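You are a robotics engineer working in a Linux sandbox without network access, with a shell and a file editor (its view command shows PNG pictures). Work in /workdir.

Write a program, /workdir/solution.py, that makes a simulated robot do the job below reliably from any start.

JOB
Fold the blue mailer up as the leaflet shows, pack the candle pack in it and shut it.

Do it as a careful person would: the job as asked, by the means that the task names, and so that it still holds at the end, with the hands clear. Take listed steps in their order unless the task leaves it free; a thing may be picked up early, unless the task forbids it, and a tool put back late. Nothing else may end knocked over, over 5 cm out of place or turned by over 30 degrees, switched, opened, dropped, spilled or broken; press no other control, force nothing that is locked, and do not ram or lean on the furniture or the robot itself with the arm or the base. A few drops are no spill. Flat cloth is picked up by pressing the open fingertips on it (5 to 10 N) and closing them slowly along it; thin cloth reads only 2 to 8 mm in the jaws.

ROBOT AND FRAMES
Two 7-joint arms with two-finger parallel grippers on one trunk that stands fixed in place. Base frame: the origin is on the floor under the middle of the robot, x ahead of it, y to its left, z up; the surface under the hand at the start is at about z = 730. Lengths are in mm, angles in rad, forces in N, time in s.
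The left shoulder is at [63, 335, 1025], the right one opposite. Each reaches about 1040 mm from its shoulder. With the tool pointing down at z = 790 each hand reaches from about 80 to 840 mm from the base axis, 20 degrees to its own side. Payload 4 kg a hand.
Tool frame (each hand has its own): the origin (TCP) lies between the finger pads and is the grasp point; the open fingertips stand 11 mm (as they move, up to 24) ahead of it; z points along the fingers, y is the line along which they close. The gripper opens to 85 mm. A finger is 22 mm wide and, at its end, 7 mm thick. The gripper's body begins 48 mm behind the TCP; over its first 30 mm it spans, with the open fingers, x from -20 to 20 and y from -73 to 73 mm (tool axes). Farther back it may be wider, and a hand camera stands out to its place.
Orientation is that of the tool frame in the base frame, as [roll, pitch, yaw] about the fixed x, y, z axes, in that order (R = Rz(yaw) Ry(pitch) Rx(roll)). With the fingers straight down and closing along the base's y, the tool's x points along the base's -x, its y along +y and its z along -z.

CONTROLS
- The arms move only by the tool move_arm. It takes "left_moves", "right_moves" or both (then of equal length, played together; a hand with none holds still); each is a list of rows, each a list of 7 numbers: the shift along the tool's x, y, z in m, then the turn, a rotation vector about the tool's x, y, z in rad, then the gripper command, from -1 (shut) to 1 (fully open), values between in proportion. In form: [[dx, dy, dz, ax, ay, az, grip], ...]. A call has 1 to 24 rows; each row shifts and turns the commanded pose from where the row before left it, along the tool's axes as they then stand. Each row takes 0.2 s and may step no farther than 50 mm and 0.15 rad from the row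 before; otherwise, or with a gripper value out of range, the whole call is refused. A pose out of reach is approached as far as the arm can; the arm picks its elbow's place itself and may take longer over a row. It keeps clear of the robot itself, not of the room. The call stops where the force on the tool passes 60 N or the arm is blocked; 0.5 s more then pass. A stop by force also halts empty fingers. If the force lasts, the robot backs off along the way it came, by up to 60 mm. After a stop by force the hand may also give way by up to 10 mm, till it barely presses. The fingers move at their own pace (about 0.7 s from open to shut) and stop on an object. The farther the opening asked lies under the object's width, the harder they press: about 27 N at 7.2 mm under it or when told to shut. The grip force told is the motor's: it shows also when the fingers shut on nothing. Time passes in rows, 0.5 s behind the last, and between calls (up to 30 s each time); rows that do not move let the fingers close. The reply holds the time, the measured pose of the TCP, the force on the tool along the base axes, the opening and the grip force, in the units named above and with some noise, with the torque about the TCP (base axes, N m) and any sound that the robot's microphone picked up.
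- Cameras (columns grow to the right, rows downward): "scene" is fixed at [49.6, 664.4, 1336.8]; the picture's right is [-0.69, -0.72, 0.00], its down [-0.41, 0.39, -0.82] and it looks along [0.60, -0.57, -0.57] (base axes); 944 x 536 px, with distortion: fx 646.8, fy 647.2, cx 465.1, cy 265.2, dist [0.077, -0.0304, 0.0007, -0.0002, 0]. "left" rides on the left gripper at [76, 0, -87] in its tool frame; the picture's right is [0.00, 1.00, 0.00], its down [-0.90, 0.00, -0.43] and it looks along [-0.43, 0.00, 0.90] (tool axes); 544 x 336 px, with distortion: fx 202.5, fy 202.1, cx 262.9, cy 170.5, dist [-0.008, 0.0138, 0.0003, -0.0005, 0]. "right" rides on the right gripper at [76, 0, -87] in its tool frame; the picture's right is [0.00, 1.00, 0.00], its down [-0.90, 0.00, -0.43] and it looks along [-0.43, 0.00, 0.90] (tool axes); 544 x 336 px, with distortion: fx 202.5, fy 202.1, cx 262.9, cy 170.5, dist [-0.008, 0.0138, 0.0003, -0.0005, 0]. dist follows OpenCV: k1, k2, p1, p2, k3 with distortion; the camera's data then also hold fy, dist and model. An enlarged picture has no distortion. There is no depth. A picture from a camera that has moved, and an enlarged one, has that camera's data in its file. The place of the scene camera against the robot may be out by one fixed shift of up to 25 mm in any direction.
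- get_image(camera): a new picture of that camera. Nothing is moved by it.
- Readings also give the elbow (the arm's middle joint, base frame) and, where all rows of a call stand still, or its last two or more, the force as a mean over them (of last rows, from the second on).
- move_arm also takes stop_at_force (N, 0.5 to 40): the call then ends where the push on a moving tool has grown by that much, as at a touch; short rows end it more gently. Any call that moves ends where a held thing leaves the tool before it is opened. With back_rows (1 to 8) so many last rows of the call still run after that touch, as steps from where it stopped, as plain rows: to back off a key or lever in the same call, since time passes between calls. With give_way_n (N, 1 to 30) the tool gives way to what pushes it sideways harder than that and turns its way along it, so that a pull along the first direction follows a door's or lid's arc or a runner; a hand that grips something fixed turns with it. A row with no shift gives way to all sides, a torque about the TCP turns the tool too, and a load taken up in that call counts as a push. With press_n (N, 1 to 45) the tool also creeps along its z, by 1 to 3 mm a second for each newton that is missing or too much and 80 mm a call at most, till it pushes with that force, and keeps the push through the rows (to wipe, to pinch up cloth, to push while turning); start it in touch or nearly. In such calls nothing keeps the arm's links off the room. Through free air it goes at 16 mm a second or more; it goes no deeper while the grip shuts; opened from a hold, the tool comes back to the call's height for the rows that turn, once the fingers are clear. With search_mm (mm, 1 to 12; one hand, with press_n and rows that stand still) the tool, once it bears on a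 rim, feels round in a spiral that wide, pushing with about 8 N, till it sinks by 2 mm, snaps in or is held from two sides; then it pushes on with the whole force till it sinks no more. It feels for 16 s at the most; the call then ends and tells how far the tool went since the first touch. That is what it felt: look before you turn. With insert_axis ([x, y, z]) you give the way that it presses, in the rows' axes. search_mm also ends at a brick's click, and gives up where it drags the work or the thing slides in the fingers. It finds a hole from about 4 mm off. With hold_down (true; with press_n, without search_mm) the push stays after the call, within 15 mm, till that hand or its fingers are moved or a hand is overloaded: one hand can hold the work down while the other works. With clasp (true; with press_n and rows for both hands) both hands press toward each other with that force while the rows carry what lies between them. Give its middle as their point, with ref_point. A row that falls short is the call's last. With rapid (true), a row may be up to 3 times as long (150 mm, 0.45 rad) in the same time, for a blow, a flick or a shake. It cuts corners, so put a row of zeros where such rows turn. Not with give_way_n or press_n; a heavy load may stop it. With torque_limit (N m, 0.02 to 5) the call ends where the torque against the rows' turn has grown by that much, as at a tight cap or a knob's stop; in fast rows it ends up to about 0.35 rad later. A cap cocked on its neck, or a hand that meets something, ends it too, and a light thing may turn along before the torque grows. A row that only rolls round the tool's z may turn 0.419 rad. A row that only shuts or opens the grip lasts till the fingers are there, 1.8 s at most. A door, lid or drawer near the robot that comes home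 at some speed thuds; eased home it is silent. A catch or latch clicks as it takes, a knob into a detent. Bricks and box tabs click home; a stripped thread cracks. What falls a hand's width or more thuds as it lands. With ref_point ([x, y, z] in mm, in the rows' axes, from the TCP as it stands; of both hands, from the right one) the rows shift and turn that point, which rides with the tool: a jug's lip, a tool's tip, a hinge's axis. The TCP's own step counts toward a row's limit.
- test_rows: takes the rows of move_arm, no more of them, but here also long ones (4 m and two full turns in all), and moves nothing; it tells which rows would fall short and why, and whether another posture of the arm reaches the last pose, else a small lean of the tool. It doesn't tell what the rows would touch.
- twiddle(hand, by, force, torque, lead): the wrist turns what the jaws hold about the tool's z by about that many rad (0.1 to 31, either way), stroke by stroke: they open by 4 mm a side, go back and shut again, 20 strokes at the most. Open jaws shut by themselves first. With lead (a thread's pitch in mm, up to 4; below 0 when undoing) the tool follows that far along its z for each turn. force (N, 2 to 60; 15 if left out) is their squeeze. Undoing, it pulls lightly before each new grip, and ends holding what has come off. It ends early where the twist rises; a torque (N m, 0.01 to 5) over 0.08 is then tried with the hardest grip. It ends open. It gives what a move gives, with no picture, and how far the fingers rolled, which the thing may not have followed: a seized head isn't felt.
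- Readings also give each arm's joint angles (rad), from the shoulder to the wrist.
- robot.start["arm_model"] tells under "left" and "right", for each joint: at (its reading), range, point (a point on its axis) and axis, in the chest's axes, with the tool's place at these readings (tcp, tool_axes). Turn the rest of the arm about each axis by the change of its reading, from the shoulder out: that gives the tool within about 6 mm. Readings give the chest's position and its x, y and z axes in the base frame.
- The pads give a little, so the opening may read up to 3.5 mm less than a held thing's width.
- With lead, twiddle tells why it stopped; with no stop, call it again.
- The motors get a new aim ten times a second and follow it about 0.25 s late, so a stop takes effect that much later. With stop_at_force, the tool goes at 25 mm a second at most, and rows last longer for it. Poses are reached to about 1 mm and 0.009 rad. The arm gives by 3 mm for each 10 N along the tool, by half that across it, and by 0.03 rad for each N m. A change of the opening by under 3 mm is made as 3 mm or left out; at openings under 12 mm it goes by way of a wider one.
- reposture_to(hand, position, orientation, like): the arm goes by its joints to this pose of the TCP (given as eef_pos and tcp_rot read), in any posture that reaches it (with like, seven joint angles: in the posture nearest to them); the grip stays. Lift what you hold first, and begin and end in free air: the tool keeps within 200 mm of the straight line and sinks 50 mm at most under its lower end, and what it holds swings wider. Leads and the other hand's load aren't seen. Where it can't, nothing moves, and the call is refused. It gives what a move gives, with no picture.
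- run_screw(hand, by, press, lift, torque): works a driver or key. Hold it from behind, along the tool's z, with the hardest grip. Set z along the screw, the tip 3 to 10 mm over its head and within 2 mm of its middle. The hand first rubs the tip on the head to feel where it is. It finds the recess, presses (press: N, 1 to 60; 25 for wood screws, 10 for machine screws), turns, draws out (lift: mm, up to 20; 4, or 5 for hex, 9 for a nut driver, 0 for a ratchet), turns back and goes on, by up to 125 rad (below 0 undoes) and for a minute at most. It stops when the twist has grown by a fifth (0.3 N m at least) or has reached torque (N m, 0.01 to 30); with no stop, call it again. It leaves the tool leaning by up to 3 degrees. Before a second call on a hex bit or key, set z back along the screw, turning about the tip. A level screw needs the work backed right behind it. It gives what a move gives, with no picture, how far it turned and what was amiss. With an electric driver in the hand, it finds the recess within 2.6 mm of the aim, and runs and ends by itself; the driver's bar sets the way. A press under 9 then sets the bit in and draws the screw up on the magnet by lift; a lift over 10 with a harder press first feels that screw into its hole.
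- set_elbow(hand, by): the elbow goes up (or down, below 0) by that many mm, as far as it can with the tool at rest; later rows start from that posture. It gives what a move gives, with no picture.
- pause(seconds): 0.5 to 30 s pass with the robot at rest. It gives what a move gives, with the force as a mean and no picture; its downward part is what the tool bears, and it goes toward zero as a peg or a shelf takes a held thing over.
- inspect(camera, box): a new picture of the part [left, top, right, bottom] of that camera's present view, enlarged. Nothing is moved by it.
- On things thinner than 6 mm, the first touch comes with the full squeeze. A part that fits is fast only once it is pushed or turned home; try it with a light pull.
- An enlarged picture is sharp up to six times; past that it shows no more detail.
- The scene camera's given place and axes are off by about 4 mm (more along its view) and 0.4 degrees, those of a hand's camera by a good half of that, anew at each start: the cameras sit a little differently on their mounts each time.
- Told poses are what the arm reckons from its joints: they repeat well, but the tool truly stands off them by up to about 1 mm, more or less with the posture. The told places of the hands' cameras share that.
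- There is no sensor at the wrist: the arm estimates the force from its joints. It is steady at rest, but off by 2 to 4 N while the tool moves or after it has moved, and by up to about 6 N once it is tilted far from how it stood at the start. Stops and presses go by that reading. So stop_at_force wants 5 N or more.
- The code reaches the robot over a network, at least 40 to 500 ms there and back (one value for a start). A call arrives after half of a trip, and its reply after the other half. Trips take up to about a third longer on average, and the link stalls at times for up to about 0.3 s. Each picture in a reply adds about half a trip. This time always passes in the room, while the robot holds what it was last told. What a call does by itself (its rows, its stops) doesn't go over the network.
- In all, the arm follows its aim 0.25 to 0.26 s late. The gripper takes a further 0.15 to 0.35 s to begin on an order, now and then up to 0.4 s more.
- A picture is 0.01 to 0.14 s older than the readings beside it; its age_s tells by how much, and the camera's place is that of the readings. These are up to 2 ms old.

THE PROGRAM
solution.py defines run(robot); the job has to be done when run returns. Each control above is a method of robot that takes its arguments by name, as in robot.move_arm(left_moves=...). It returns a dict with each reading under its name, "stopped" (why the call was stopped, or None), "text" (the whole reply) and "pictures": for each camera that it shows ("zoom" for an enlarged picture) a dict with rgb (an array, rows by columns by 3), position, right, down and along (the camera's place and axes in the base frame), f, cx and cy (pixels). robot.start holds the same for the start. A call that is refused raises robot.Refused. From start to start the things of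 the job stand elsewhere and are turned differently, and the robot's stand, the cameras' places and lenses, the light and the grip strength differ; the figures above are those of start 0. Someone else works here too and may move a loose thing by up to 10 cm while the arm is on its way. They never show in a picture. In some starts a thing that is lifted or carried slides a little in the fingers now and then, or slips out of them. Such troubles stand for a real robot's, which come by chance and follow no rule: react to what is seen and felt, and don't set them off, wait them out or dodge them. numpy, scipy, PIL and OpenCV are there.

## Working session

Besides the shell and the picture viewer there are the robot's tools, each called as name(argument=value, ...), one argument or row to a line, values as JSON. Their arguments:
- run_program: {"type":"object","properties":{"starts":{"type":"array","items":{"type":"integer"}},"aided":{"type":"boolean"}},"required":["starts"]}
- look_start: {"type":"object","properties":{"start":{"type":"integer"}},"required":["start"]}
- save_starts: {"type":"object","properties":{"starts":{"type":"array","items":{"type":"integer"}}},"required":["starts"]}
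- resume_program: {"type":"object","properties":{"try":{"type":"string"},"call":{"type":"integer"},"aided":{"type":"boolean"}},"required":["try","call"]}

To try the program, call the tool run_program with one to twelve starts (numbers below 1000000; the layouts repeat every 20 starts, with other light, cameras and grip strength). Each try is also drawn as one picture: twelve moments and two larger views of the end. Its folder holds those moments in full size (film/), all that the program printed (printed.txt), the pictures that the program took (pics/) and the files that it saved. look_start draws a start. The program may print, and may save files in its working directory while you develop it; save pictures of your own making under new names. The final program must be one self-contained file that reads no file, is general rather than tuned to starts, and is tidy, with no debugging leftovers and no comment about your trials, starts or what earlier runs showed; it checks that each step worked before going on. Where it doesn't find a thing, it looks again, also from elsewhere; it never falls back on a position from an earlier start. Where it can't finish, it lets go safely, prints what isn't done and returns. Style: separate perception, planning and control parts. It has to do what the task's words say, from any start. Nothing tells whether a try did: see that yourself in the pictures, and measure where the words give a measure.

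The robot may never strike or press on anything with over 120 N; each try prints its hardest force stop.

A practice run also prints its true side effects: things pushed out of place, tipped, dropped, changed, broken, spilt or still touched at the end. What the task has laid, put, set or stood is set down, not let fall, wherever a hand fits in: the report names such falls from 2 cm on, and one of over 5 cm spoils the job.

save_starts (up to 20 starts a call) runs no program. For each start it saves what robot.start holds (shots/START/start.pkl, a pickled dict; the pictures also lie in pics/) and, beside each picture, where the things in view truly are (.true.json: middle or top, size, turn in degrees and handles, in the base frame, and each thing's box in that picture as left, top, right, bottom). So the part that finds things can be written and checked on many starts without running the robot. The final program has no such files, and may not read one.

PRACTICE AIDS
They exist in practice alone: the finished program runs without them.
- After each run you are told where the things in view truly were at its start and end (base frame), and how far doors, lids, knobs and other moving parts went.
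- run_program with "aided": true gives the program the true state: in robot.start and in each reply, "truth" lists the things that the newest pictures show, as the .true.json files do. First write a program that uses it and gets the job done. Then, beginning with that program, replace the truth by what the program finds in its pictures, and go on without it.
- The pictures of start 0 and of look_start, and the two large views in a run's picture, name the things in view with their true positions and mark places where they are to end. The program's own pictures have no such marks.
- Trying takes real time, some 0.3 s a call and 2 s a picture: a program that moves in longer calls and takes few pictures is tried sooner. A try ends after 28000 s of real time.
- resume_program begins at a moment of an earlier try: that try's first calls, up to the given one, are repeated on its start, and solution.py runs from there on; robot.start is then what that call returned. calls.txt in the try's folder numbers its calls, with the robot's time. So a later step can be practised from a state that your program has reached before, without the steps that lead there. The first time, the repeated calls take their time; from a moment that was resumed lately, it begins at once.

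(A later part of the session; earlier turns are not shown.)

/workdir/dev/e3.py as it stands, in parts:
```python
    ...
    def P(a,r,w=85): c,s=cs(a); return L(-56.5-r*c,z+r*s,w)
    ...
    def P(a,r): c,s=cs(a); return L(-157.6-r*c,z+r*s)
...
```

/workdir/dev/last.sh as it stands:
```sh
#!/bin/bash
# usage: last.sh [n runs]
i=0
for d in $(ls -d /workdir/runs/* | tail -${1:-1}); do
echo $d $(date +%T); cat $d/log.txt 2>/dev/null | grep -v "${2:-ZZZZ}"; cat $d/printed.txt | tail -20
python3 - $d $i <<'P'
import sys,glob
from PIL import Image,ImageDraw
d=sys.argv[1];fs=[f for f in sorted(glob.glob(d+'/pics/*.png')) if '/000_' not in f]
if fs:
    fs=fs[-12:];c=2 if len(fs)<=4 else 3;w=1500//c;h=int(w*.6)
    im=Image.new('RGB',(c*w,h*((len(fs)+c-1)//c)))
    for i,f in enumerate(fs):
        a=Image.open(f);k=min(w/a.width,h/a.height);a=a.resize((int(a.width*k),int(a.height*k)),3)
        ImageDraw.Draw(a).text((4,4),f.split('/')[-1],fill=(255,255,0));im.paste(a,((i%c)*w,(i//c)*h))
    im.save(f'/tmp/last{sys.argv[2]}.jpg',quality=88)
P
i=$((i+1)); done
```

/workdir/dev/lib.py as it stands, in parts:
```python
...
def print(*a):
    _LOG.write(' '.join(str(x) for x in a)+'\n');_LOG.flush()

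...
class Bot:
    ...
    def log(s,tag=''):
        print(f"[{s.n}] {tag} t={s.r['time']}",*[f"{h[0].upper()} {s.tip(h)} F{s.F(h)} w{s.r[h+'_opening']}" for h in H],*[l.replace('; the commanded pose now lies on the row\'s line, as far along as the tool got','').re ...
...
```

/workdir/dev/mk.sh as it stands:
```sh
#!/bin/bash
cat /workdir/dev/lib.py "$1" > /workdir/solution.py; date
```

run_program(
  starts=[4,15,5],
  aided=true,
)

```text
start 4: the program ran to its end; ended at 45 s after 30 calls; force stops 0; side effects: cb box is still touched; picture: runs/006_start4/film.png
truly, at the start (base frame, mm): blue mailer middle [478.0, 100.0, 731.0], turned -66.0 degrees; candle pack middle [644.0, -190.0, 748.0], turned -6.0 degrees; blue mailer inside top [482.0, 102.0, 733.0], turned -66.0 degrees; cooker leg middle [510.0, -315.0, 798.0], turned -90.0 degrees; cooker leg middle [555.0, -315.0, 798.0], turned -90.0 degrees; cooker leg middle [600.0, -315.0, 798.0], turned -90.0 degrees; cooker leg middle [645.0, -315.0, 798.0], turned -90.0 degrees; blue mailer right inner wall middle [554.0, -68.0, 731.0], turned to 0.0 degrees (shut 90.0, open 0.0); blue mailer right wall top middle [541.0, -41.0, 731.0], turned to 0.0 degrees (shut 90.0, open 0.0); blue mailer right front ear middle [451.0, -41.0, 731.0], turned to -0.0 degrees (shut 90.0, open 0.0); blue mailer right outer wall middle [529.0, -13.0, 731.0], turned to -0.0 degrees (shut 90.0, open 0.0); blue mailer left back ear middle [506.0, 241.0, 731.0], turned to 0.0 degrees (shut 90.0, open 0.0); wick knob middle [427.0, -355.0, 739.0], turned 90.0 degrees; blue mailer left outer wall middle [428.0, 213.0, 731.0], turned to -0.0 degrees (shut 90.0, open 0.0); blue mailer back wall middle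 [555.0, 134.0, 731.0], turned to -0.0 degrees (shut 90.0, open 0.0); blue mailer left wall top middle [416.0, 241.0, 731.0], turned to 0.0 degrees (shut 90.0, open 0.0)
truly, at the end (base frame, mm): blue mailer middle [479.0, 103.0, 731.0], turned -66.0 degrees; candle pack middle [644.0, -190.0, 748.0], turned -6.0 degrees; blue mailer inside top [482.0, 105.0, 733.0], turned -66.0 degrees; blue mailer front wall middle [402.0, 69.0, 732.0], turned to 0.6 degrees (shut 90.0, open 0.0); blue mailer right outer wall middle [529.0, -10.0, 732.0], turned to 0.0 degrees (shut 90.0, open 0.0); blue mailer right back ear middle [602.0, 30.0, 732.0], turned to 0.0 degrees (shut 90.0, open 0.0); blue mailer back wall middle [556.0, 137.0, 731.0], turned to 0.0 degrees (shut 90.0, open 0.0); blue mailer left front ear middle [355.0, 176.0, 732.0], turned to -0.0 degrees (shut 90.0, open 0.0); blue mailer right wall top middle [542.0, -38.0, 732.0], turned to -0.0 degrees (shut 90.0, open 0.0); blue mailer left outer wall middle [428.0, 216.0, 732.0], turned to 0.0 degrees (shut 90.0, open 0.0); blue mailer right inner wall middle [554.0, -66.0, 732.0], turned to -0.0 degrees (shut 90.0, open 0.0); blue mailer right front ear middle [451.0, -38.0, 732.0], turned to -0.0 degrees (shut 90.0, open 0.0); blue mailer right lid wing middle [674.0, 76.0, 731.0], turned to 0.0 degrees (shut 90.0, open 0.0); blue mailer left wall top middle [416.0, 244.0, 732.0], turned to 0.0 degrees (shut 90.0, open 0.0); blue mailer lid middle [631.0, 171.0, 732.0], turned to -0.0 degrees (shut 90.0, open 0.0); blue mailer left inner wall middle [403.0, 272.0, 732.0], turned to 0.0 degrees (shut 90.0, open 0.0)
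truly, parts that move: blue mailer right inner wall turns from 90 (shut) to 0 (open) degrees: 0 at the start, 0 to 0 on the way, -0 at the end; blue mailer right wall top turns from 90 (shut) to 0 (open) degrees: 0 at the start, 0 to 0 on the way, -0 at the end; blue mailer right front ear turns from 90 (shut) to 0 (open) degrees: -0 at the start, -0 to -0 on the way, -0 at the end; blue mailer right outer wall turns from 90 (shut) to 0 (open) degrees: -0 at the start, -0 to -0 on the way, 0 at the end; blue mailer left back ear turns from 90 (shut) to 0 (open) degrees: 0 at the start, 0 to 0 on the way, 0 at the end; blue mailer left outer wall turns from 90 (shut) to 0 (open) degrees: -0 at the start, -0 to -0 on the way, 0 at the end; blue mailer back wall turns from 90 (shut) to 0 (open) degrees: -0 at the start, -0 to -0 on the way, 0 at the end; blue mailer left wall top turns from 90 (shut) to 0 (open) degrees: 0 at the start, 0 to 0 on the way, 0 at the end

start 15: the program ran to its end; ended at 19 s after 15 calls; force stops 0; side effects: cb box is still touched; picture: runs/006_start15/film.png
truly, at the start (base frame, mm): blue mailer middle [474.0, 124.0, 731.0], turned -74.0 degrees; candle pack middle [671.0, -127.0, 748.0], turned 112.0 degrees; blue mailer inside top [477.0, 125.0, 733.0], turned -74.0 degrees; cooker leg middle [560.0, -265.0, 798.0], turned -90.0 degrees; cooker leg middle [605.0, -265.0, 798.0], turned -90.0 degrees; cooker leg middle [650.0, -265.0, 798.0], turned -90.0 degrees; blue mailer left back ear middle [520.0, 259.0, 731.0], turned to 0.0 degrees (shut 90.0, open 0.0); blue mailer left outer wall middle [439.0, 242.0, 731.0], turned to -0.0 degrees (shut 90.0, open 0.0); blue mailer right inner wall middle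 [526.0, -54.0, 731.0], turned to 0.0 degrees (shut 90.0, open 0.0); blue mailer left wall top middle [430.0, 272.0, 731.0], turned to 0.0 degrees (shut 90.0, open 0.0); cooker leg middle [695.0, -265.0, 798.0], turned -90.0 degrees; blue mailer left inner wall middle [422.0, 301.0, 731.0], turned to 0.0 degrees (shut 90.0, open 0.0); blue mailer right wall top middle [517.0, -25.0, 731.0], turned to 0.0 degrees (shut 90.0, open 0.0); blue mailer back wall middle [554.0, 147.0, 731.0], turned to -0.0 degrees (shut 90.0, open 0.0); blue mailer left lid wing middle [605.0, 271.0, 731.0], turned to 0.0 degrees (shut 90.0, open 0.0); wick knob middle [477.0, -305.0, 739.0], turned 90.0 degrees
truly, at the end (base frame, mm): blue mailer middle [477.0, 120.0, 731.0], turned -74.0 degrees; candle pack middle [671.0, -127.0, 748.0], turned 112.0 degrees; blue mailer inside top [481.0, 121.0, 733.0], turned -74.0 degrees; blue mailer left outer wall middle [442.0, 239.0, 731.0], turned to 0.0 degrees (shut 90.0, open 0.0); blue mailer left inner wall middle [426.0, 294.0, 745.0], turned to 28.6 degrees (shut 90.0, open 0.0); blue mailer left wall top middle [433.0, 268.0, 732.0], turned to 1.1 degrees (shut 90.0, open 0.0); blue mailer left back ear middle [523.0, 256.0, 732.0], turned to 0.0 degrees (shut 90.0, open 0.0); blue mailer back wall middle [558.0, 144.0, 732.0], turned to 0.0 degrees (shut 90.0, open 0.0); blue mailer left front ear middle [365.0, 210.0, 732.0], turned to 0.0 degrees (shut 90.0, open 0.0); blue mailer front wall middle [397.0, 97.0, 732.0], turned to 0.2 degrees (shut 90.0, open 0.0); blue mailer left lid wing middle [608.0, 268.0, 732.0], turned to 0.0 degrees (shut 90.0, open 0.0); blue mailer lid middle [637.0, 167.0, 732.0], turned to -0.0 degrees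 (shut 90.0, open 0.0); blue mailer right outer wall middle [512.0, 2.0, 732.0], turned to 0.2 degrees (shut 90.0, open 0.0); blue mailer right back ear middle [589.0, 31.0, 732.0], turned to -0.0 degrees (shut 90.0, open 0.0); blue mailer right front ear middle [431.0, -15.0, 732.0], turned to -0.0 degrees (shut 90.0, open 0.0); blue mailer right wall top middle [520.0, -28.0, 732.0], turned to -0.0 degrees (shut 90.0, open 0.0)
truly, parts that move: blue mailer left back ear turns from 90 (shut) to 0 (open) degrees: 0 at the start, 0 to 0 on the way, 0 at the end; blue mailer left outer wall turns from 90 (shut) to 0 (open) degrees: -0 at the start, -0.1 to 4.3 on the way, 0 at the end; blue mailer right inner wall turns from 90 (shut) to 0 (open) degrees: 0 at the start, 0 to 0 on the way, 0 at the end; blue mailer left wall top turns from 90 (shut) to 0 (open) degrees: 0 at the start, 0 to 7 on the way, 1.1 at the end; blue mailer left inner wall turns from 90 (shut) to 0 (open) degrees: 0 at the start, 0 to 62.9 on the way, 28.6 at the end; blue mailer right wall top turns from 90 (shut) to 0 (open) degrees: 0 at the start, 0 to 0 on the way, -0 at the end; blue mailer back wall turns from 90 (shut) to 0 (open) degrees: -0 at the start, -0 to -0 on the way, 0 at the end; blue mailer left lid wing turns from 90 (shut) to 0 (open) degrees: 0 at the start, 0 to 0 on the way, 0 at the end

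start 5: the program ran to its end; ended at 28 s after 16 calls; force stops 0; side effects: cb box back is still touched; picture: runs/006_start5/film.png
truly, at the start (base frame, mm): blue mailer middle [389.0, 23.0, 731.0], turned -71.0 degrees; candle pack middle [582.0, -223.0, 748.0], turned 134.0 degrees; blue mailer inside top [392.0, 25.0, 733.0], turned -71.0 degrees; cooker leg middle [550.0, -365.0, 798.0], turned -90.0 degrees; cooker leg middle [505.0, -365.0, 798.0], turned -90.0 degrees; cooker leg middle [595.0, -365.0, 798.0], turned -90.0 degrees; cooker leg middle [460.0, -365.0, 798.0], turned -90.0 degrees; blue mailer left back ear middle [429.0, 161.0, 731.0], turned to 0.0 degrees (shut 90.0, open 0.0); blue mailer left wall top middle [338.0, 169.0, 731.0], turned to 0.0 degrees (shut 90.0, open 0.0); blue mailer left outer wall middle [348.0, 140.0, 731.0], turned to -0.0 degrees (shut 90.0, open 0.0); blue mailer left lid wing middle [513.0, 177.0, 731.0], turned to 0.0 degrees (shut 90.0, open 0.0); blue mailer left inner wall middle [329.0, 198.0, 731.0], turned to 0.0 degrees (shut 90.0, open 0.0); blue mailer back wall middle [468.0, 51.0, 731.0], turned to -0.0 degrees (shut 90.0, open 0.0); blue mailer lid middle [546.0, 78.0, 731.0], turned to -0.0 degrees (shut 90.0, open 0.0); blue mailer left front ear middle [272.0, 107.0, 731.0], turned to -0.0 degrees (shut 90.0, open 0.0); link bar middle [512.0, 363.0, 748.0], turned -90.0 degrees
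truly, at the end (base frame, mm): blue mailer middle [389.0, 25.0, 732.0], turned -71.0 degrees; candle pack middle [582.0, -223.0, 748.0], turned 134.0 degrees; blue mailer inside top [393.0, 26.0, 733.0], turned -71.0 degrees; blue mailer right back ear middle [506.0, -59.0, 732.0], turned to 0.0 degrees (shut 90.0, open 0.0); blue mailer tuck flap middle [621.0, 105.0, 732.0], turned to -0.0 degrees (shut 90.0, open 0.0); blue mailer back wall middle [469.0, 52.0, 731.0], turned to 0.1 degrees (shut 90.0, open 0.0); blue mailer lid middle [547.0, 79.0, 732.0], turned to -0.0 degrees (shut 90.0, open 0.0); blue mailer right outer wall middle [430.0, -92.0, 732.0], turned to 0.0 degrees (shut 90.0, open 0.0); blue mailer right wall top middle [440.0, -121.0, 732.0], turned to -0.0 degrees (shut 90.0, open 0.0); blue mailer left lid wing middle [514.0, 178.0, 732.0], turned to -0.0 degrees (shut 90.0, open 0.0); blue mailer right lid wing middle [582.0, -19.0, 732.0], turned to 0.0 degrees (shut 90.0, open 0.0); blue mailer right inner wall middle [450.0, -150.0, 732.0], turned to -0.0 degrees (shut 90.0, open 0.0); blue mailer right front ear middle [349.0, -113.0, 732.0], turned to -0.0 degrees (shut 90.0, open 0.0); blue mailer front wall middle [310.0, -3.0, 732.0], turned to -0.0 degrees (shut 90.0, open 0.0); blue mailer left back ear middle [429.0, 162.0, 732.0], turned to -0.0 degrees (shut 90.0, open 0.0); blue mailer left outer wall middle [349.0, 141.0, 732.0], turned to -0.0 degrees (shut 90.0, open 0.0)
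truly, parts that move: blue mailer left back ear turns from 90 (shut) to 0 (open) degrees: 0 at the start, 0 to 0 on the way, -0 at the end; blue mailer left wall top turns from 90 (shut) to 0 (open) degrees: 0 at the start, 0 to 0 on the way, 0 at the end; blue mailer left outer wall turns from 90 (shut) to 0 (open) degrees: -0 at the start, -0 to -0 on the way, -0 at the end; blue mailer left lid wing turns from 90 (shut) to 0 (open) degrees: 0 at the start, 0 to 0 on the way, -0 at the end; blue mailer left inner wall turns from 90 (shut) to 0 (open) degrees: 0 at the start, 0 to 0 on the way, 0 at the end; blue mailer back wall turns from 90 (shut) to 0 (open) degrees: -0 at the start, -0 to 0.1 on the way, 0.1 at the end; blue mailer lid turns from 90 (shut) to 0 (open) degrees: -0 at the start, -0 to -0 on the way, -0 at the end; blue mailer left front ear turns from 90 (shut) to 0 (open) degrees: -0 at the start, -0 to -0 on the way, -0 at the end
```

```bash
cd /workdir; dev/last.sh 3 snap; ls -la --time-style=full-iso runs
```

```text
/workdir/runs/006_start15 04:53:20
frame [474.0, 124.0, 731.0] -74.0 0
[1] over t=4.8 L [-227.8   -0.1   99.8] F[-0.3 -0.3  1. ] w0.0 R [-50.4  -0.5 169.4] F[-0.2 -0.1  0.2] w0.0
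[2] pre t=6.2 L [-227.5    0.   100.2] F[-0.5  0.5  1.9] w0.0 R [-60.    0.6  12.1] F[0.1 0.6 1.1] w0.0
[3] touch t=8.1 L [-227.5    0.   100.2] F[-0.5  0.4  1.6] w0.0 R [-59.6  -0.3   3.8] F[ 2.  -0.6  1.7] w0.0 stopped in row 6 (right hand): force
[4] hold t=9.3 L [-227.5   -0.2  100.3] F[-0.4  0.5  1.9] w0.0 R [-61.9   2.    3. ] F[ 5.1 -2.1 12.3] w0.0
[5] pre t=10.4 L [-227.8   -0.7    6.1] F[-0.  -0.7  1. ] w0.0 R [-62.1   2.    2.9] F[ 5.7 -2.8 14.5] w0.0
[6] touch t=12.1 L [-227.6   -0.5   -0.1] F[ 0.3 -1.   0.4] w0.0 R [-62.1   2.    2.9] F[ 5.3 -2.5 14. ] w0.0 stopped in row 5 (left hand): force
z0 -0.11677650236936188
[7]  t=13.3 L [-219.4    0.6    0.4] F[-0.5  0.9  0.3] w0.0 R [-62.1   2.1   2.9] F[ 5.6 -2.6 14.1] w0.0
[8]  t=14.0 L [-217.9    0.5   -0. ] F[-4.1  1.   0.7] w0.0 R [-62.1   2.1   2.9] F[ 5.8 -2.8 14.3] w0.0
     bm=(474,126,731,-74,0) bw=0 cp=(671,-127,748,112,0) fw=0 lbe=0 lfe=0 lid=0 liw=0 llidwing=0 low=0 lwt=0 rbe=0 rfe=0 row=0 rwt=0
[10]  t=15.7 L [-214.4    0.3   21.4] F[-6.8  0.9  1.1] w0.0 R [-62.2   2.1   2.9] F[ 5.6 -2.7 14.2] w0.0
     bm=(474,126,731,-74,0) bw=0 cp=(671,-127,748,112,0) fw=0 lbe=0 lfe=0 lid=0 liw=7 llidwing=0 low=4 lwt=7 rbe=0 rfe=0 row=0 rwt=0
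[12]  t=17.3 L [-181.1    1.    45.9] F[-13.9  -2.8  20.4] w0.0 R [-62.3   3.1   2.7] F[ 5.2 -2.2 13.1] w0.0
     bm=(477,120,731,-74,0) bw=0 cp=(671,-127,748,112,0) fw=0 lbe=0 lfe=0 lid=0 liw=63 llidwing=0 low=0 lwt=1 rbe=0 rfe=0 row=0 rwt=0
[14]  t=18.8 L [-227.5    0.2   39.7] F[-0.6 -1.1 -0.7] w0.0 R [-62.3   3.1   2.7] F[ 5.5 -2.7 13.7] w0.0
     bm=(477,120,731,-74,0) bw=0 cp=(671,-127,748,112,0) fw=0 lbe=0 lfe=0 lid=0 liw=29 llidwing=0 low=0 lwt=1 rbe=0 rfe=0 row=0 rwt=0
/workdir/runs/006_start4 04:53:20
frame [478.0, 100.0, 731.0] -66.0 0
[2] over t=7.6 L [-40.9 -76.2 124.3] F[-0.9 -0.4  0.8] w85.2 R [-10.6  40.1 169.4] F[ 2.2 -1.6  0.2] w0.0
[3] pre t=9.3 L [-40.6 -75.9 124.7] F[-0.6  0.1  0.6] w85.2 R [-25.2  37.4  11.8] F[ 0.3 -1.  -0.1] w0.0
[4] touch t=11.0 L [-40.5 -75.9 124.7] F[-0.9  0.1  0.7] w85.2 R [-25.4  37.9   7.6] F[ 0.6 -1.   2.3] w0.0 stopped in row 5 (right hand): force
[5] hold t=12.3 L [-40.6 -76.1 124.7] F[-0.6 -0.1  0.8] w85.2 R [-26.4  38.9   7. ] F[ 5.6 -3.4 12.2] w0.0
[6] pre t=13.7 L [-40.8 -75.2  11.9] F[-1.3 -0.7  1.3] w85.2 R [-27.   39.2   7. ] F[ 6.9 -2.7 13.9] w0.0
[7] touch t=15.4 L [-40.  -75.2   4.8] F[-0.5 -0.7  1.7] w85.2 R [-27.1  39.2   7. ] F[ 7.  -2.8 14.1] w0.0 stopped in row 5 (left hand): force
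z0 0.33365851035101635
[8]  t=16.6 L [-40.5 -69.7   5.1] F[-0.8 -3.8  0. ] w85.2 R [-27.1  39.2   7. ] F[ 6.7 -2.7 14.1] w0.0
[9]  t=17.5 L [-40.6 -67.    5.2] F[-0.5 -2.5  0.5] w85.2 R [-27.2  39.3   7. ] F[ 6.6 -2.5 14.1] w0.0
     bm=(479,102,731,-66,0) bw=0 cp=(644,-190,748,-6,0) fw=0 lbe=0 lfe=0 lid=0 liw=0 llidwing=0 low=0 lwt=0 rbe=0 rfe=0 rlidwing=0 row=0
[11]  t=19.6 L [-40.3 -61.8  27.6] F[-0.9 -2.  -1.5] w85.2 R [-27.5  39.4   7. ] F[ 6.4 -2.1 13.9] w0.0
     bm=(479,102,731,-66,0) bw=0 cp=(644,-190,748,-6,0) fw=1 lbe=0 lfe=0 lid=0 liw=0 llidwing=0 low=0 lwt=0 rbe=0 rfe=0 rlidwing=0 row=0
[13]  t=21.4 L [-40.2 -61.4  27.2] F[-3.6 -2.5 -1.3] w85.2 R [56.6 32.2 21. ] F[ 0.9 -1.3  0.7] w0.0
[14] pre t=22.3 L [-40.5 -61.5  27.2] F[-3.  -1.7 -2.1] w85.2 R [56.5 32.9  7.2] F[ 3.  -3.4  8.2] w0.0
[15] touch t=23.6 L [-40.4 -61.3  27.1] F[-3.  -1.8 -0.5] w85.2 R [56.4 33.   7.5] F[ 2.1 -2.5  3.5] w0.0 stopped in row 3 (right hand): force
[16] hold t=25.0 L [-40.5 -61.5  27.2] F[-2.8 -1.9 -0.4] w85.2 R [56.3 33.1  7.1] F[ 6.  -4.3 12.9] w0.0
[17]  t=26.7 L [-40.3 -13.9  45.4] F[-1.2 -1.2 -0.9] w85.2 R [56.3 33.1  7. ] F[ 5.9 -3.2 13.9] w0.0
     bm=(479,103,731,-66,0) bw=0 cp=(644,-190,748,-6,0) fw=1 lbe=0 lfe=0 lid=0 low=0 lwt=0 rbe=0 rfe=0 riw=0 rlidwing=0 row=0 rwt=0
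[19]  t=28.6 L [-40.6 -67.4  39.4] F[-0.5 -0.2  1.5] w85.2 R [56.2 33.1  7. ] F[ 5.9 -3.2 14. ] w0.0
     bm=(479,103,731,-66,0) bw=0 cp=(644,-190,748,-6,0) fw=1 lfe=0 lid=0 liw=0 low=0 lwt=0 rbe=0 rfe=0 riw=0 rlidwing=0 row=0 rwt=0
[21]  t=30.9 L [-39.6   1.5  32.1] F[-2.  -1.8  2.5] w85.2 R [56.1 33.2  7. ] F[ 5.9 -3.3 13.8] w0.0
     bm=(479,103,731,-66,0) bw=0 cp=(644,-190,748,-6,0) fw=1 lbe=0 lfe=0 lid=0 low=0 lwt=0 rbe=0 rfe=0 riw=0 rlidwing=0 row=0 rwt=0
[23]  t=33.0 L [-40.  -68.4  39.9] F[-0.3  0.5  1. ] w85.2 R [56.  33.2  7. ] F[ 5.8 -3.  14. ] w0.0
     bm=(479,103,731,-66,0) bw=0 cp=(644,-190,748,-6,0) fw=1 lfe=0 lid=0 liw=0 low=0 lwt=0 rbe=0 rfe=0 riw=0 rlidwing=0 row=0 rwt=0
[25]  t=35.8 L [-40.1  21.5  21.8] F[-0.4 -0.2  1.9] w85.2 R [56.1 33.2  7. ] F[ 6.1 -3.4 13.9] w0.0
     bm=(479,103,731,-66,0) bw=0 cp=(644,-190,748,-6,0) fw=1 lbe=0 lfe=0 lid=0 low=0 lwt=0 rbe=0 rfe=0 riw=0 rlidwing=0 row=0 rwt=0
[27]  t=38.2 L [-40.4 -68.2  39.8] F[-1.5  0.4  0.5] w85.2 R [56.  33.3  7. ] F[ 5.7 -2.9 14.2] w0.0
     bm=(479,103,731,-66,0) bw=0 cp=(644,-190,748,-6,0) fw=1 lfe=0 lid=0 liw=0 low=0 lwt=0 rbe=0 rfe=0 riw=0 rlidwing=0 row=0 rwt=0
[29] pause t=44.3 L [-40.6 -68.4  39.7] F[-1.6 -0.5  0.4] w85.2 R [55.8 33.4  7. ] F[ 5.7 -2.9 13.9] w0.0
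     bm=(479,103,731,-66,0) bw=0 cp=(644,-190,748,-6,0) fw=1 lfe=0 lid=0 liw=0 low=0 lwt=0 rbe=0 rfe=0 riw=0 rlidwing=0 row=0 rwt=0
/workdir/runs/006_start5 04:53:21
frame [389.0, 23.0, 731.0] -71.0 0
[2] over t=7.4 L [-20.9 212.  136. ] F[-0.1  0.3  0.6] w85.1 R [ 47.5  28.5 175.8] F[-0.9 -0.4 -0.4] w0.0 left hand out of reach, approached as far as the arm can: row 4 (row 4: joint 7 at its end (1 is at the shoulder); short by 6.0 mm and 0.035 rad)
[3] pre t=9.1 L [-20.9 211.9 136.1] F[-0.2  0.1  1. ] w85.1 R [56.7 56.  20.5] F[-0.1  1.6 -1. ] w0.0
[4] touch t=11.3 L [-20.9 211.9 136. ] F[-0.2  0.1  1. ] w85.1 R [58.2 57.9  6.9] F[-0.1  0.6 -0.6] w0.0
[5] hold t=12.8 L [-20.9 211.2 136.2] F[-0.2 -0.   1.1] w85.1 R [56.5 58.9  4.1] F[ 5.2 -3.2 15.8] w0.0
[6] pre t=14.4 L [-23.1 212.7  23.3] F[ 0.4 -0.1  0.6] w85.1 R [56.3 59.2  4.1] F[ 5.3 -3.  14.9] w0.0
[7] touch t=16.6 L [-23.4 212.4   9.3] F[-1.   0.8  0.7] w85.1 R [56.2 59.2  4.1] F[ 3.9 -1.7 14.1] w0.0
z0 4.820460253570319
[8]  t=18.6 L [-22.4 207.9  21.2] F[-0.6  0.   0.5] w85.1 R [56.2 59.2  4.1] F[ 3.8 -1.5 13.9] w0.0
[9]  t=20.0 L [-21.4 205.2  21.5] F[-0.7 -0.5  0.6] w85.1 R [56.2 59.3  4.1] F[ 3.7 -1.6 14. ] w0.0
     bm=(389,25,732,-71,0) bw=0 cp=(582,-223,748,134,0) fw=0 lbe=0 lid=0 llidwing=0 low=0 rbe=0 rfe=0 riw=0 rlidwing=0 row=0 rwt=0 tf=0
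[11]  t=22.7 L [-20.2 199.6  41.1] F[-0.9  0.1 -1.1] w85.1 R [56.1 59.4  4.1] F[ 4.  -1.7 14.1] w0.0
     bm=(389,25,732,-71,0) bw=0 cp=(582,-223,748,134,0) fw=0 lbe=0 lid=0 llidwing=0 low=0 rbe=0 rfe=0 riw=0 rlidwing=0 row=0 rwt=0 tf=0
[13]  t=25.2 L [-14.5 166.6  55.4] F[0.5 0.9 0. ] w85.1 R [56.2 59.2  4.1] F[ 3.7 -1.5 13.9] w0.0
     bm=(389,25,732,-71,0) bw=0 cp=(582,-223,748,134,0) fw=0 lbe=0 lid=0 llidwing=0 low=0 rbe=0 rfe=0 riw=0 rlidwing=0 row=0 rwt=0 tf=0
[15]  t=27.4 L [-22.3 210.8  51. ] F[ 1.  -2.  -0.4] w85.1 R [56.2 59.3  4.1] F[ 3.8 -1.5 14. ] w0.0
     bm=(389,25,732,-71,0) bw=0 cp=(582,-223,748,134,0) fw=0 lbe=0 lid=0 llidwing=0 low=0 rbe=0 rfe=0 riw=0 rlidwing=0 row=0 rwt=0 tf=0
total 36
drwxr-xr-x 9 agent agent 4096 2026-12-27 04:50:25.819561101 +0000 .
drwxr-xr-x 7 agent agent 4096 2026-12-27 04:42:27.719582572 +0000 ..
drwxr-xr-x 4 agent agent 4096 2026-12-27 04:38:02.619594477 +0000 002_start0
drwxr-xr-x 4 agent agent 4096 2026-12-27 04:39:32.087590459 +0000 003_start11
drwxr-xr-x 4 agent agent 4096 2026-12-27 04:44:20.767577495 +0000 004_start4
drwxr-xr-x 4 agent agent 4096 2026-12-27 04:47:44.643568339 +0000 005_start4
drwxr-xr-x 4 agent agent 4096 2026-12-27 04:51:54.911557100 +0000 006_start15
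drwxr-xr-x 4 agent agent 4096 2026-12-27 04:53:18.259553357 +0000 006_start4
drwxr-xr-x 4 agent agent 4096 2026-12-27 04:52:26.687555673 +0000 006_start5
```

```bash
cd /workdir
python3 - <<'E'
import pickle,json,numpy as np
np.set_printoptions(precision=2,suppress=True,linewidth=200)
for s in range(20):
    st=pickle.load(open(f'shots/{s}/start.pkl','rb'))
    seen={}
    for c in ['scene','left','right']:
        for t in json.load(open(f'shots/{s}/pics/000_{c}.true.json'))['things']: seen.setdefault(t['name'],[]).append(t.get('centre'))
    l=np.array(seen['cooker leg']); 
    print(s,np.array(st['left_joint angles']),np.array(st['right_joint angles']),np.round(np.degrees([st['left_tcp_rot'][2],st['right_tcp_rot'][2]])),l[:,0].min(),l[:,0].max(),l[0,1])
E
```

```text
0 [ 0.57  0.58  0.86  1.48 -0.45  1.29 -2.81] [-0.07  0.56 -0.71  1.38  0.36  1.33  2.49] [180. 180.] 510.0 645.0 -215.0
1 [ 0.85  0.48  0.92  1.51 -0.39  1.34 -3.04] [-0.26  0.56 -0.9   1.48  0.45  1.31  2.46] [ 180. -180.] 410.0 545.0 -315.0
2 [ 0.65  0.34 -0.12  1.66  0.04  1.15  2.36] [ 0.32  0.48  1.06  1.4  -0.42  1.5  -2.43] [ 180. -180.] 460.0 595.0 -365.0
3 [ 0.06  0.19 -0.61  1.84  0.12  1.14  2.43] [-0.54  0.58 -1.22  1.5   0.55  1.44  2.44] [-180.  180.] 460.0 595.0 -315.0
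4 [ 0.96  0.53  1.17  1.38 -0.48  1.54 -2.97] [-0.11  0.55 -0.74  1.39  0.38  1.34  2.5 ] [-180.  180.] 510.0 645.0 -315.0
5 [ 0.1   0.34 -0.37  1.83  0.15  0.99  2.61] [-0.61  0.68 -1.07  1.5   0.61  1.32  2.63] [ 180. -180.] 460.0 595.0 -365.0
6 [ 0.21  0.03 -0.28  1.95  0.01  1.17  2.66] [-0.14  0.53 -0.78  1.33  0.36  1.43  2.51] [-180.  180.] 460.0 595.0 -265.0
7 [ 0.58  0.6   1.23  1.61 -0.58  1.35 -2.42] [ 0.24  0.38 -0.45  1.37  0.16  1.43  2.46] [-180. -180.] 560.0 605.0 -165.0
8 [ 0.46  0.64  0.98  1.58 -0.55  1.23 -2.52] [-0.08  0.61 -0.74  1.45  0.42  1.24  2.44] [-180. -180.] 460.0 595.0 -215.0
9 [ 1.49 -0.19  0.91  1.96  0.15  1.31  2.52] [ 0.07  0.6  -0.61  1.33  0.34  1.32  2.47] [-180.  180.] 510.0 645.0 -215.0
10 [ 0.07  0.08 -0.51  1.71  0.04  1.37  2.55] [-0.4   0.57 -1.08  1.46  0.5   1.4   2.44] [180. 180.] 510.0 645.0 -365.0
11 [-0.13  0.36 -0.42  1.62  0.15  1.19  2.82] [ 0.09  0.39 -0.61  1.46  0.22  1.37  2.43] [-180. -180.] 510.0 600.0 -215.0
12 [-0.62  0.53 -1.08  1.74  0.5   1.18  2.54] [-0.07  0.54 -0.69  1.36  0.34  1.36  2.52] [-180. -180.] 510.0 645.0 -215.0
13 [ 0.47  0.85  1.36  1.38 -0.83  1.54 -2.32] [ 0.17  0.4  -0.55  1.41  0.21  1.39  2.42] [ 180. -180.] 460.0 505.0 -265.0
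14 [-0.79  0.39 -0.14  1.38  0.05  1.37 -2.5 ] [ 0.51  0.61  0.92  1.39 -0.48  1.38 -2.73] [ 180. -180.] 410.0 545.0 -365.0
15 [ 0.88  0.48  1.01  1.62 -0.42  1.28 -2.94] [-0.07  0.6  -0.75  1.41  0.41  1.29  2.44] [-180. -180.] 560.0 695.0 -265.0
16 [-2.56 -0.89 -1.31  1.49 -0.89  1.82 -2.06] [ 0.12  0.39 -0.57  1.45  0.21  1.37  2.43] [180. 180.] 460.0 595.0 -265.0
17 [-2.21 -0.88 -1.32  1.39 -0.9   1.88 -2.48] [-0.34  0.78 -1.    1.32  0.65  1.38  2.5 ] [ 180. -180.] 460.0 595.0 -315.0
18 [-0.97  0.42 -0.07  1.51  0.03  1.2  -2.24] [-0.12  0.56 -0.81  1.34  0.4   1.4   2.47] [180. 180.] 410.0 545.0 -265.0
19 [ 0.25  0.65  0.86  1.49 -0.5   1.24 -2.47] [ 0.29  0.41 -0.4   1.4   0.16  1.37  2.45] [-180. -180.] 510.0 510.0 -215.0
```

save_starts(
  starts=[35,55,75,95,115,135,155,175,24,44,64,84,104,124],
)

```text
shots/35: start.pkl, pics/000_scene.true.json, pics/000_right.true.json, pics/000_left.true.json
shots/55: start.pkl, pics/000_scene.true.json, pics/000_right.true.json, pics/000_left.true.json
shots/75: start.pkl, pics/000_scene.true.json, pics/000_right.true.json, pics/000_left.true.json
shots/95: start.pkl, pics/000_scene.true.json, pics/000_right.true.json, pics/000_left.true.json
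shots/115: start.pkl, pics/000_scene.true.json, pics/000_right.true.json, pics/000_left.true.json
shots/135: start.pkl, pics/000_scene.true.json, pics/000_right.true.json, pics/000_left.true.json
shots/155: start.pkl, pics/000_scene.true.json, pics/000_right.true.json, pics/000_left.true.json
shots/175: start.pkl, pics/000_scene.true.json, pics/000_right.true.json, pics/000_left.true.json
shots/24: start.pkl, pics/000_scene.true.json, pics/000_right.true.json, pics/000_left.true.json
shots/44: start.pkl, pics/000_scene.true.json, pics/000_right.true.json, pics/000_left.true.json
shots/64: start.pkl, pics/000_scene.true.json, pics/000_right.true.json, pics/000_left.true.json
shots/84: start.pkl, pics/000_scene.true.json, pics/000_right.true.json, pics/000_left.true.json
shots/104: start.pkl, pics/000_scene.true.json, pics/000_right.true.json, pics/000_left.true.json
shots/124: start.pkl, pics/000_scene.true.json, pics/000_right.true.json, pics/000_left.true.json
```

```bash
cd /workdir; python3 - <<'E'
import pickle,json,numpy as np
np.set_printoptions(precision=2,suppress=True,linewidth=200)
for s in [15,35,55,75,95,115,135,155,175,4,24,44,64,84,104,124]:
    st=pickle.load(open(f'shots/{s}/start.pkl','rb'))
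    t=json.load(open(f'shots/{s}/pics/000_scene.true.json'))['things']
    m=[x for x in t if x['name']=='blue mailer'][0];p=[x for x in t if x['name']=='candle pack']
    print(s,m['centre'],m['yaw'],p and p[0]['centre'],st['left_eef_pos'],st['pictures']['scene']['position'],st['pictures']['scene']['f'],st['pictures']['left']['f'],st['pictures']['left']['rgb'].shape,st['pictures']['scene']['rgb'].shape)
E
cat > dev/kin.py <<'E'
import pickle,numpy as np
from scipy.spatial.transform import Rotation as Ro
from scipy.optimize import least_squares
_st=pickle.load(open('/workdir/shots/0/start.pkl','rb'))
M=_st['arm_model'];CH=np.array([0,0,1025.])
def fk(h,q,pts=False):
    m=M[h];R=np.eye(3);t=np.zeros(3);P=[]
    for i in range(7):
        p=np.array(m['point'][i]);Ri=Ro.from_rotvec(np.array(m['axis'][i])/np.linalg.norm(m['axis'][i])*(q[i]-m['at'][i])).as_matrix()
        P.append(R@p+t+CH);t=t+R@(p-Ri@p);R=R@Ri
    o=(R@np.array(m['tcp'])+t+CH,R@np.array(m['tool_axes']).T)
    return (*o,np.array(P)) if pts else o
def ik(h,p,R,q0,w=0.3):
    lo,hi=np.array(M[h]['range']).T;q0=np.clip(q0,lo+1e-3,hi-1e-3)
    def f(q):
        a,b=fk(h,q);return np.r_[a-p,200*Ro.from_matrix(b@R.T).as_rotvec(),w*(q-q0)]
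    r=least_squares(f,q0,bounds=(lo,hi));return r.x,np.linalg.norm(r.fun[:6])
E
python3 - <<'E'
import sys;sys.path.insert(0,'/workdir/dev')
from kin import *
np.set_printoptions(precision=2,suppress=True,linewidth=200)
st=pickle.load(open('/workdir/shots/4/start.pkl','rb'))
for h in ('left','right'):
    print(fk(h,st[h+'_joint angles']),st[h+'_eef_pos'])
D=np.diag([-1.,1,-1])
for h,y in (('left',200),('right',-100)):
    for az in (0,90,-90):
        q,e=ik(h,np.array([450,y,980.]),Ro.from_euler('z',az-180,degrees=True).as_matrix()@D,np.array([0.3 if h=='left' else 0.3,0.4,0,1.6,0,1.1,0]))
        print(h,az,q,e,fk(h,q,1)[2][3])
E
```

```text
15 [474.0, 124.0, 731.0] -74.0 [671.0, -127.0, 748.0] [489.4, 235.5, 992.9] [  -1.7  542.6 1298.6] 584.0 202.5 (336, 544, 3) (536, 944, 3)
35 [474.0, 123.0, 731.0] -74.0 [671.0, -127.0, 748.0] [596.4, 382.0, 969.0] [ 283.9  130.2 1687.8] 569.2 202.5 (336, 544, 3) (536, 944, 3)
55 [474.0, 124.0, 731.0] -74.0 [671.0, -127.0, 748.0] [412.9, 203.2, 1012.0] [ 198.4  838.3 1702.5] 708.8 202.5 (336, 544, 3) (536, 944, 3)
75 [474.0, 124.0, 731.0] -74.0 [671.0, -127.0, 748.0] [325.3, 189.3, 1047.1] [ 133.   658.4 1819.3] 708.8 202.5 (336, 544, 3) (536, 944, 3)
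95 [474.0, 123.0, 731.0] -74.0 [671.0, -127.0, 748.0] [404.7, 218.8, 995.9] [ 292.2  652.2 1408.8] 539.6 202.5 (336, 544, 3) (536, 944, 3)
115 [474.0, 123.0, 731.0] -74.0 [671.0, -127.0, 748.0] [412.8, 202.2, 968.8] [ 352.1 -566.4 1367.7] 708.8 202.5 (336, 544, 3) (536, 944, 3)
135 [474.0, 123.0, 731.0] -74.0 [671.0, -127.0, 748.0] [386.7, 249.6, 1068.9] [ 321.6  706.2 1351.8] 557.4 202.5 (336, 544, 3) (536, 944, 3)
155 [474.0, 123.0, 731.0] -74.0 [671.0, -127.0, 748.0] [496.4, 221.4, 1054.6] [ 242.6  717.6 1290.5] 604.1 202.5 (336, 544, 3) (536, 944, 3)
175 [474.0, 123.0, 731.0] -74.0 [671.0, -127.0, 748.0] [515.0, 358.5, 978.3] [ 306.4 -826.5 1599.6] 708.8 202.5 (336, 544, 3) (536, 944, 3)
4 [478.0, 100.0, 731.0] -66.0 [644.0, -190.0, 748.0] [502.7, 205.9, 1064.5] [ 206.8  605.  1410.4] 604.0 202.5 (336, 544, 3) (536, 944, 3)
24 [478.0, 100.0, 731.0] -66.0 [644.0, -190.0, 748.0] [345.9, 150.3, 1069.1] [  41.4  912.3 1522.8] 708.8 202.5 (336, 544, 3) (536, 944, 3)
44 [478.0, 100.0, 731.0] -66.0 [644.0, -190.0, 748.0] [338.1, 165.6, 1018.0] [ 268.5  624.1 1419.9] 531.0 202.5 (336, 544, 3) (536, 944, 3)
64 [478.0, 100.0, 731.0] -66.0 [644.0, -190.0, 748.0] [324.4, 191.8, 1038.4] [ 218.4  476.1 1529.2] 512.7 202.5 (336, 544, 3) (536, 944, 3)
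84 [478.0, 100.0, 731.0] -66.0 [644.0, -190.0, 748.0] [428.0, 168.0, 1071.8] [  41.   902.1 1536.6] 708.8 202.5 (336, 544, 3) (536, 944, 3)
104 [478.0, 100.0, 731.0] -66.0 [644.0, -190.0, 748.0] [345.7, 148.4, 1001.8] [ 316.   621.7 1440.7] 531.7 202.5 (336, 544, 3) (536, 944, 3)
124 [478.0, 100.0, 731.0] -66.0 [644.0, -190.0, 748.0] [339.7, 161.8, 1063.0] [ 160.7  728.2 1777.2] 708.8 202.5 (336, 544, 3) (536, 944, 3)
(array([ 502.9 ,  205.36, 1064.52]), array([[-1.,  0., -0.],
       [ 0.,  1.,  0.],
       [ 0.,  0., -1.]])) [502.7, 205.9, 1064.5]
(array([ 516.96, -171.55, 1007.02]), array([[-1.,  0.,  0.],
       [ 0.,  1.,  0.],
       [-0.,  0., -1.]])) [516.6, -171.6, 1006.5]
left 0 [ 0.36  0.31  0.05  1.71 -0.02  1.12 -0.3 ] 0.0002509522208200548 [ 181.5   290.59 1425.92]
left 90 [ 0.6   0.31  0.37  1.72 -0.12  1.13 -1.76] 0.0013778299651409365 [ 172.56  260.78 1424.5 ]
left -90 [ 0.12  0.32 -0.26  1.7   0.09  1.13  1.16] 0.0008975436811001733 [ 192.39  319.77 1424.29]
right 0 [ 0.55  0.4   0.03  1.58 -0.01  1.17 -0.52] 0.0004360152000490501 [ 202.32 -249.47 1412.75]
right 90 [ 0.31  0.42 -0.32  1.57  0.14  1.18  0.91] 0.0005895068394261119 [ 224.33 -283.03 1409.56]
right -90 [ 0.8   0.41  0.38  1.59 -0.16  1.18 -1.95] 0.0014399239771344984 [ 182.67 -213.37 1410.3 ]
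```

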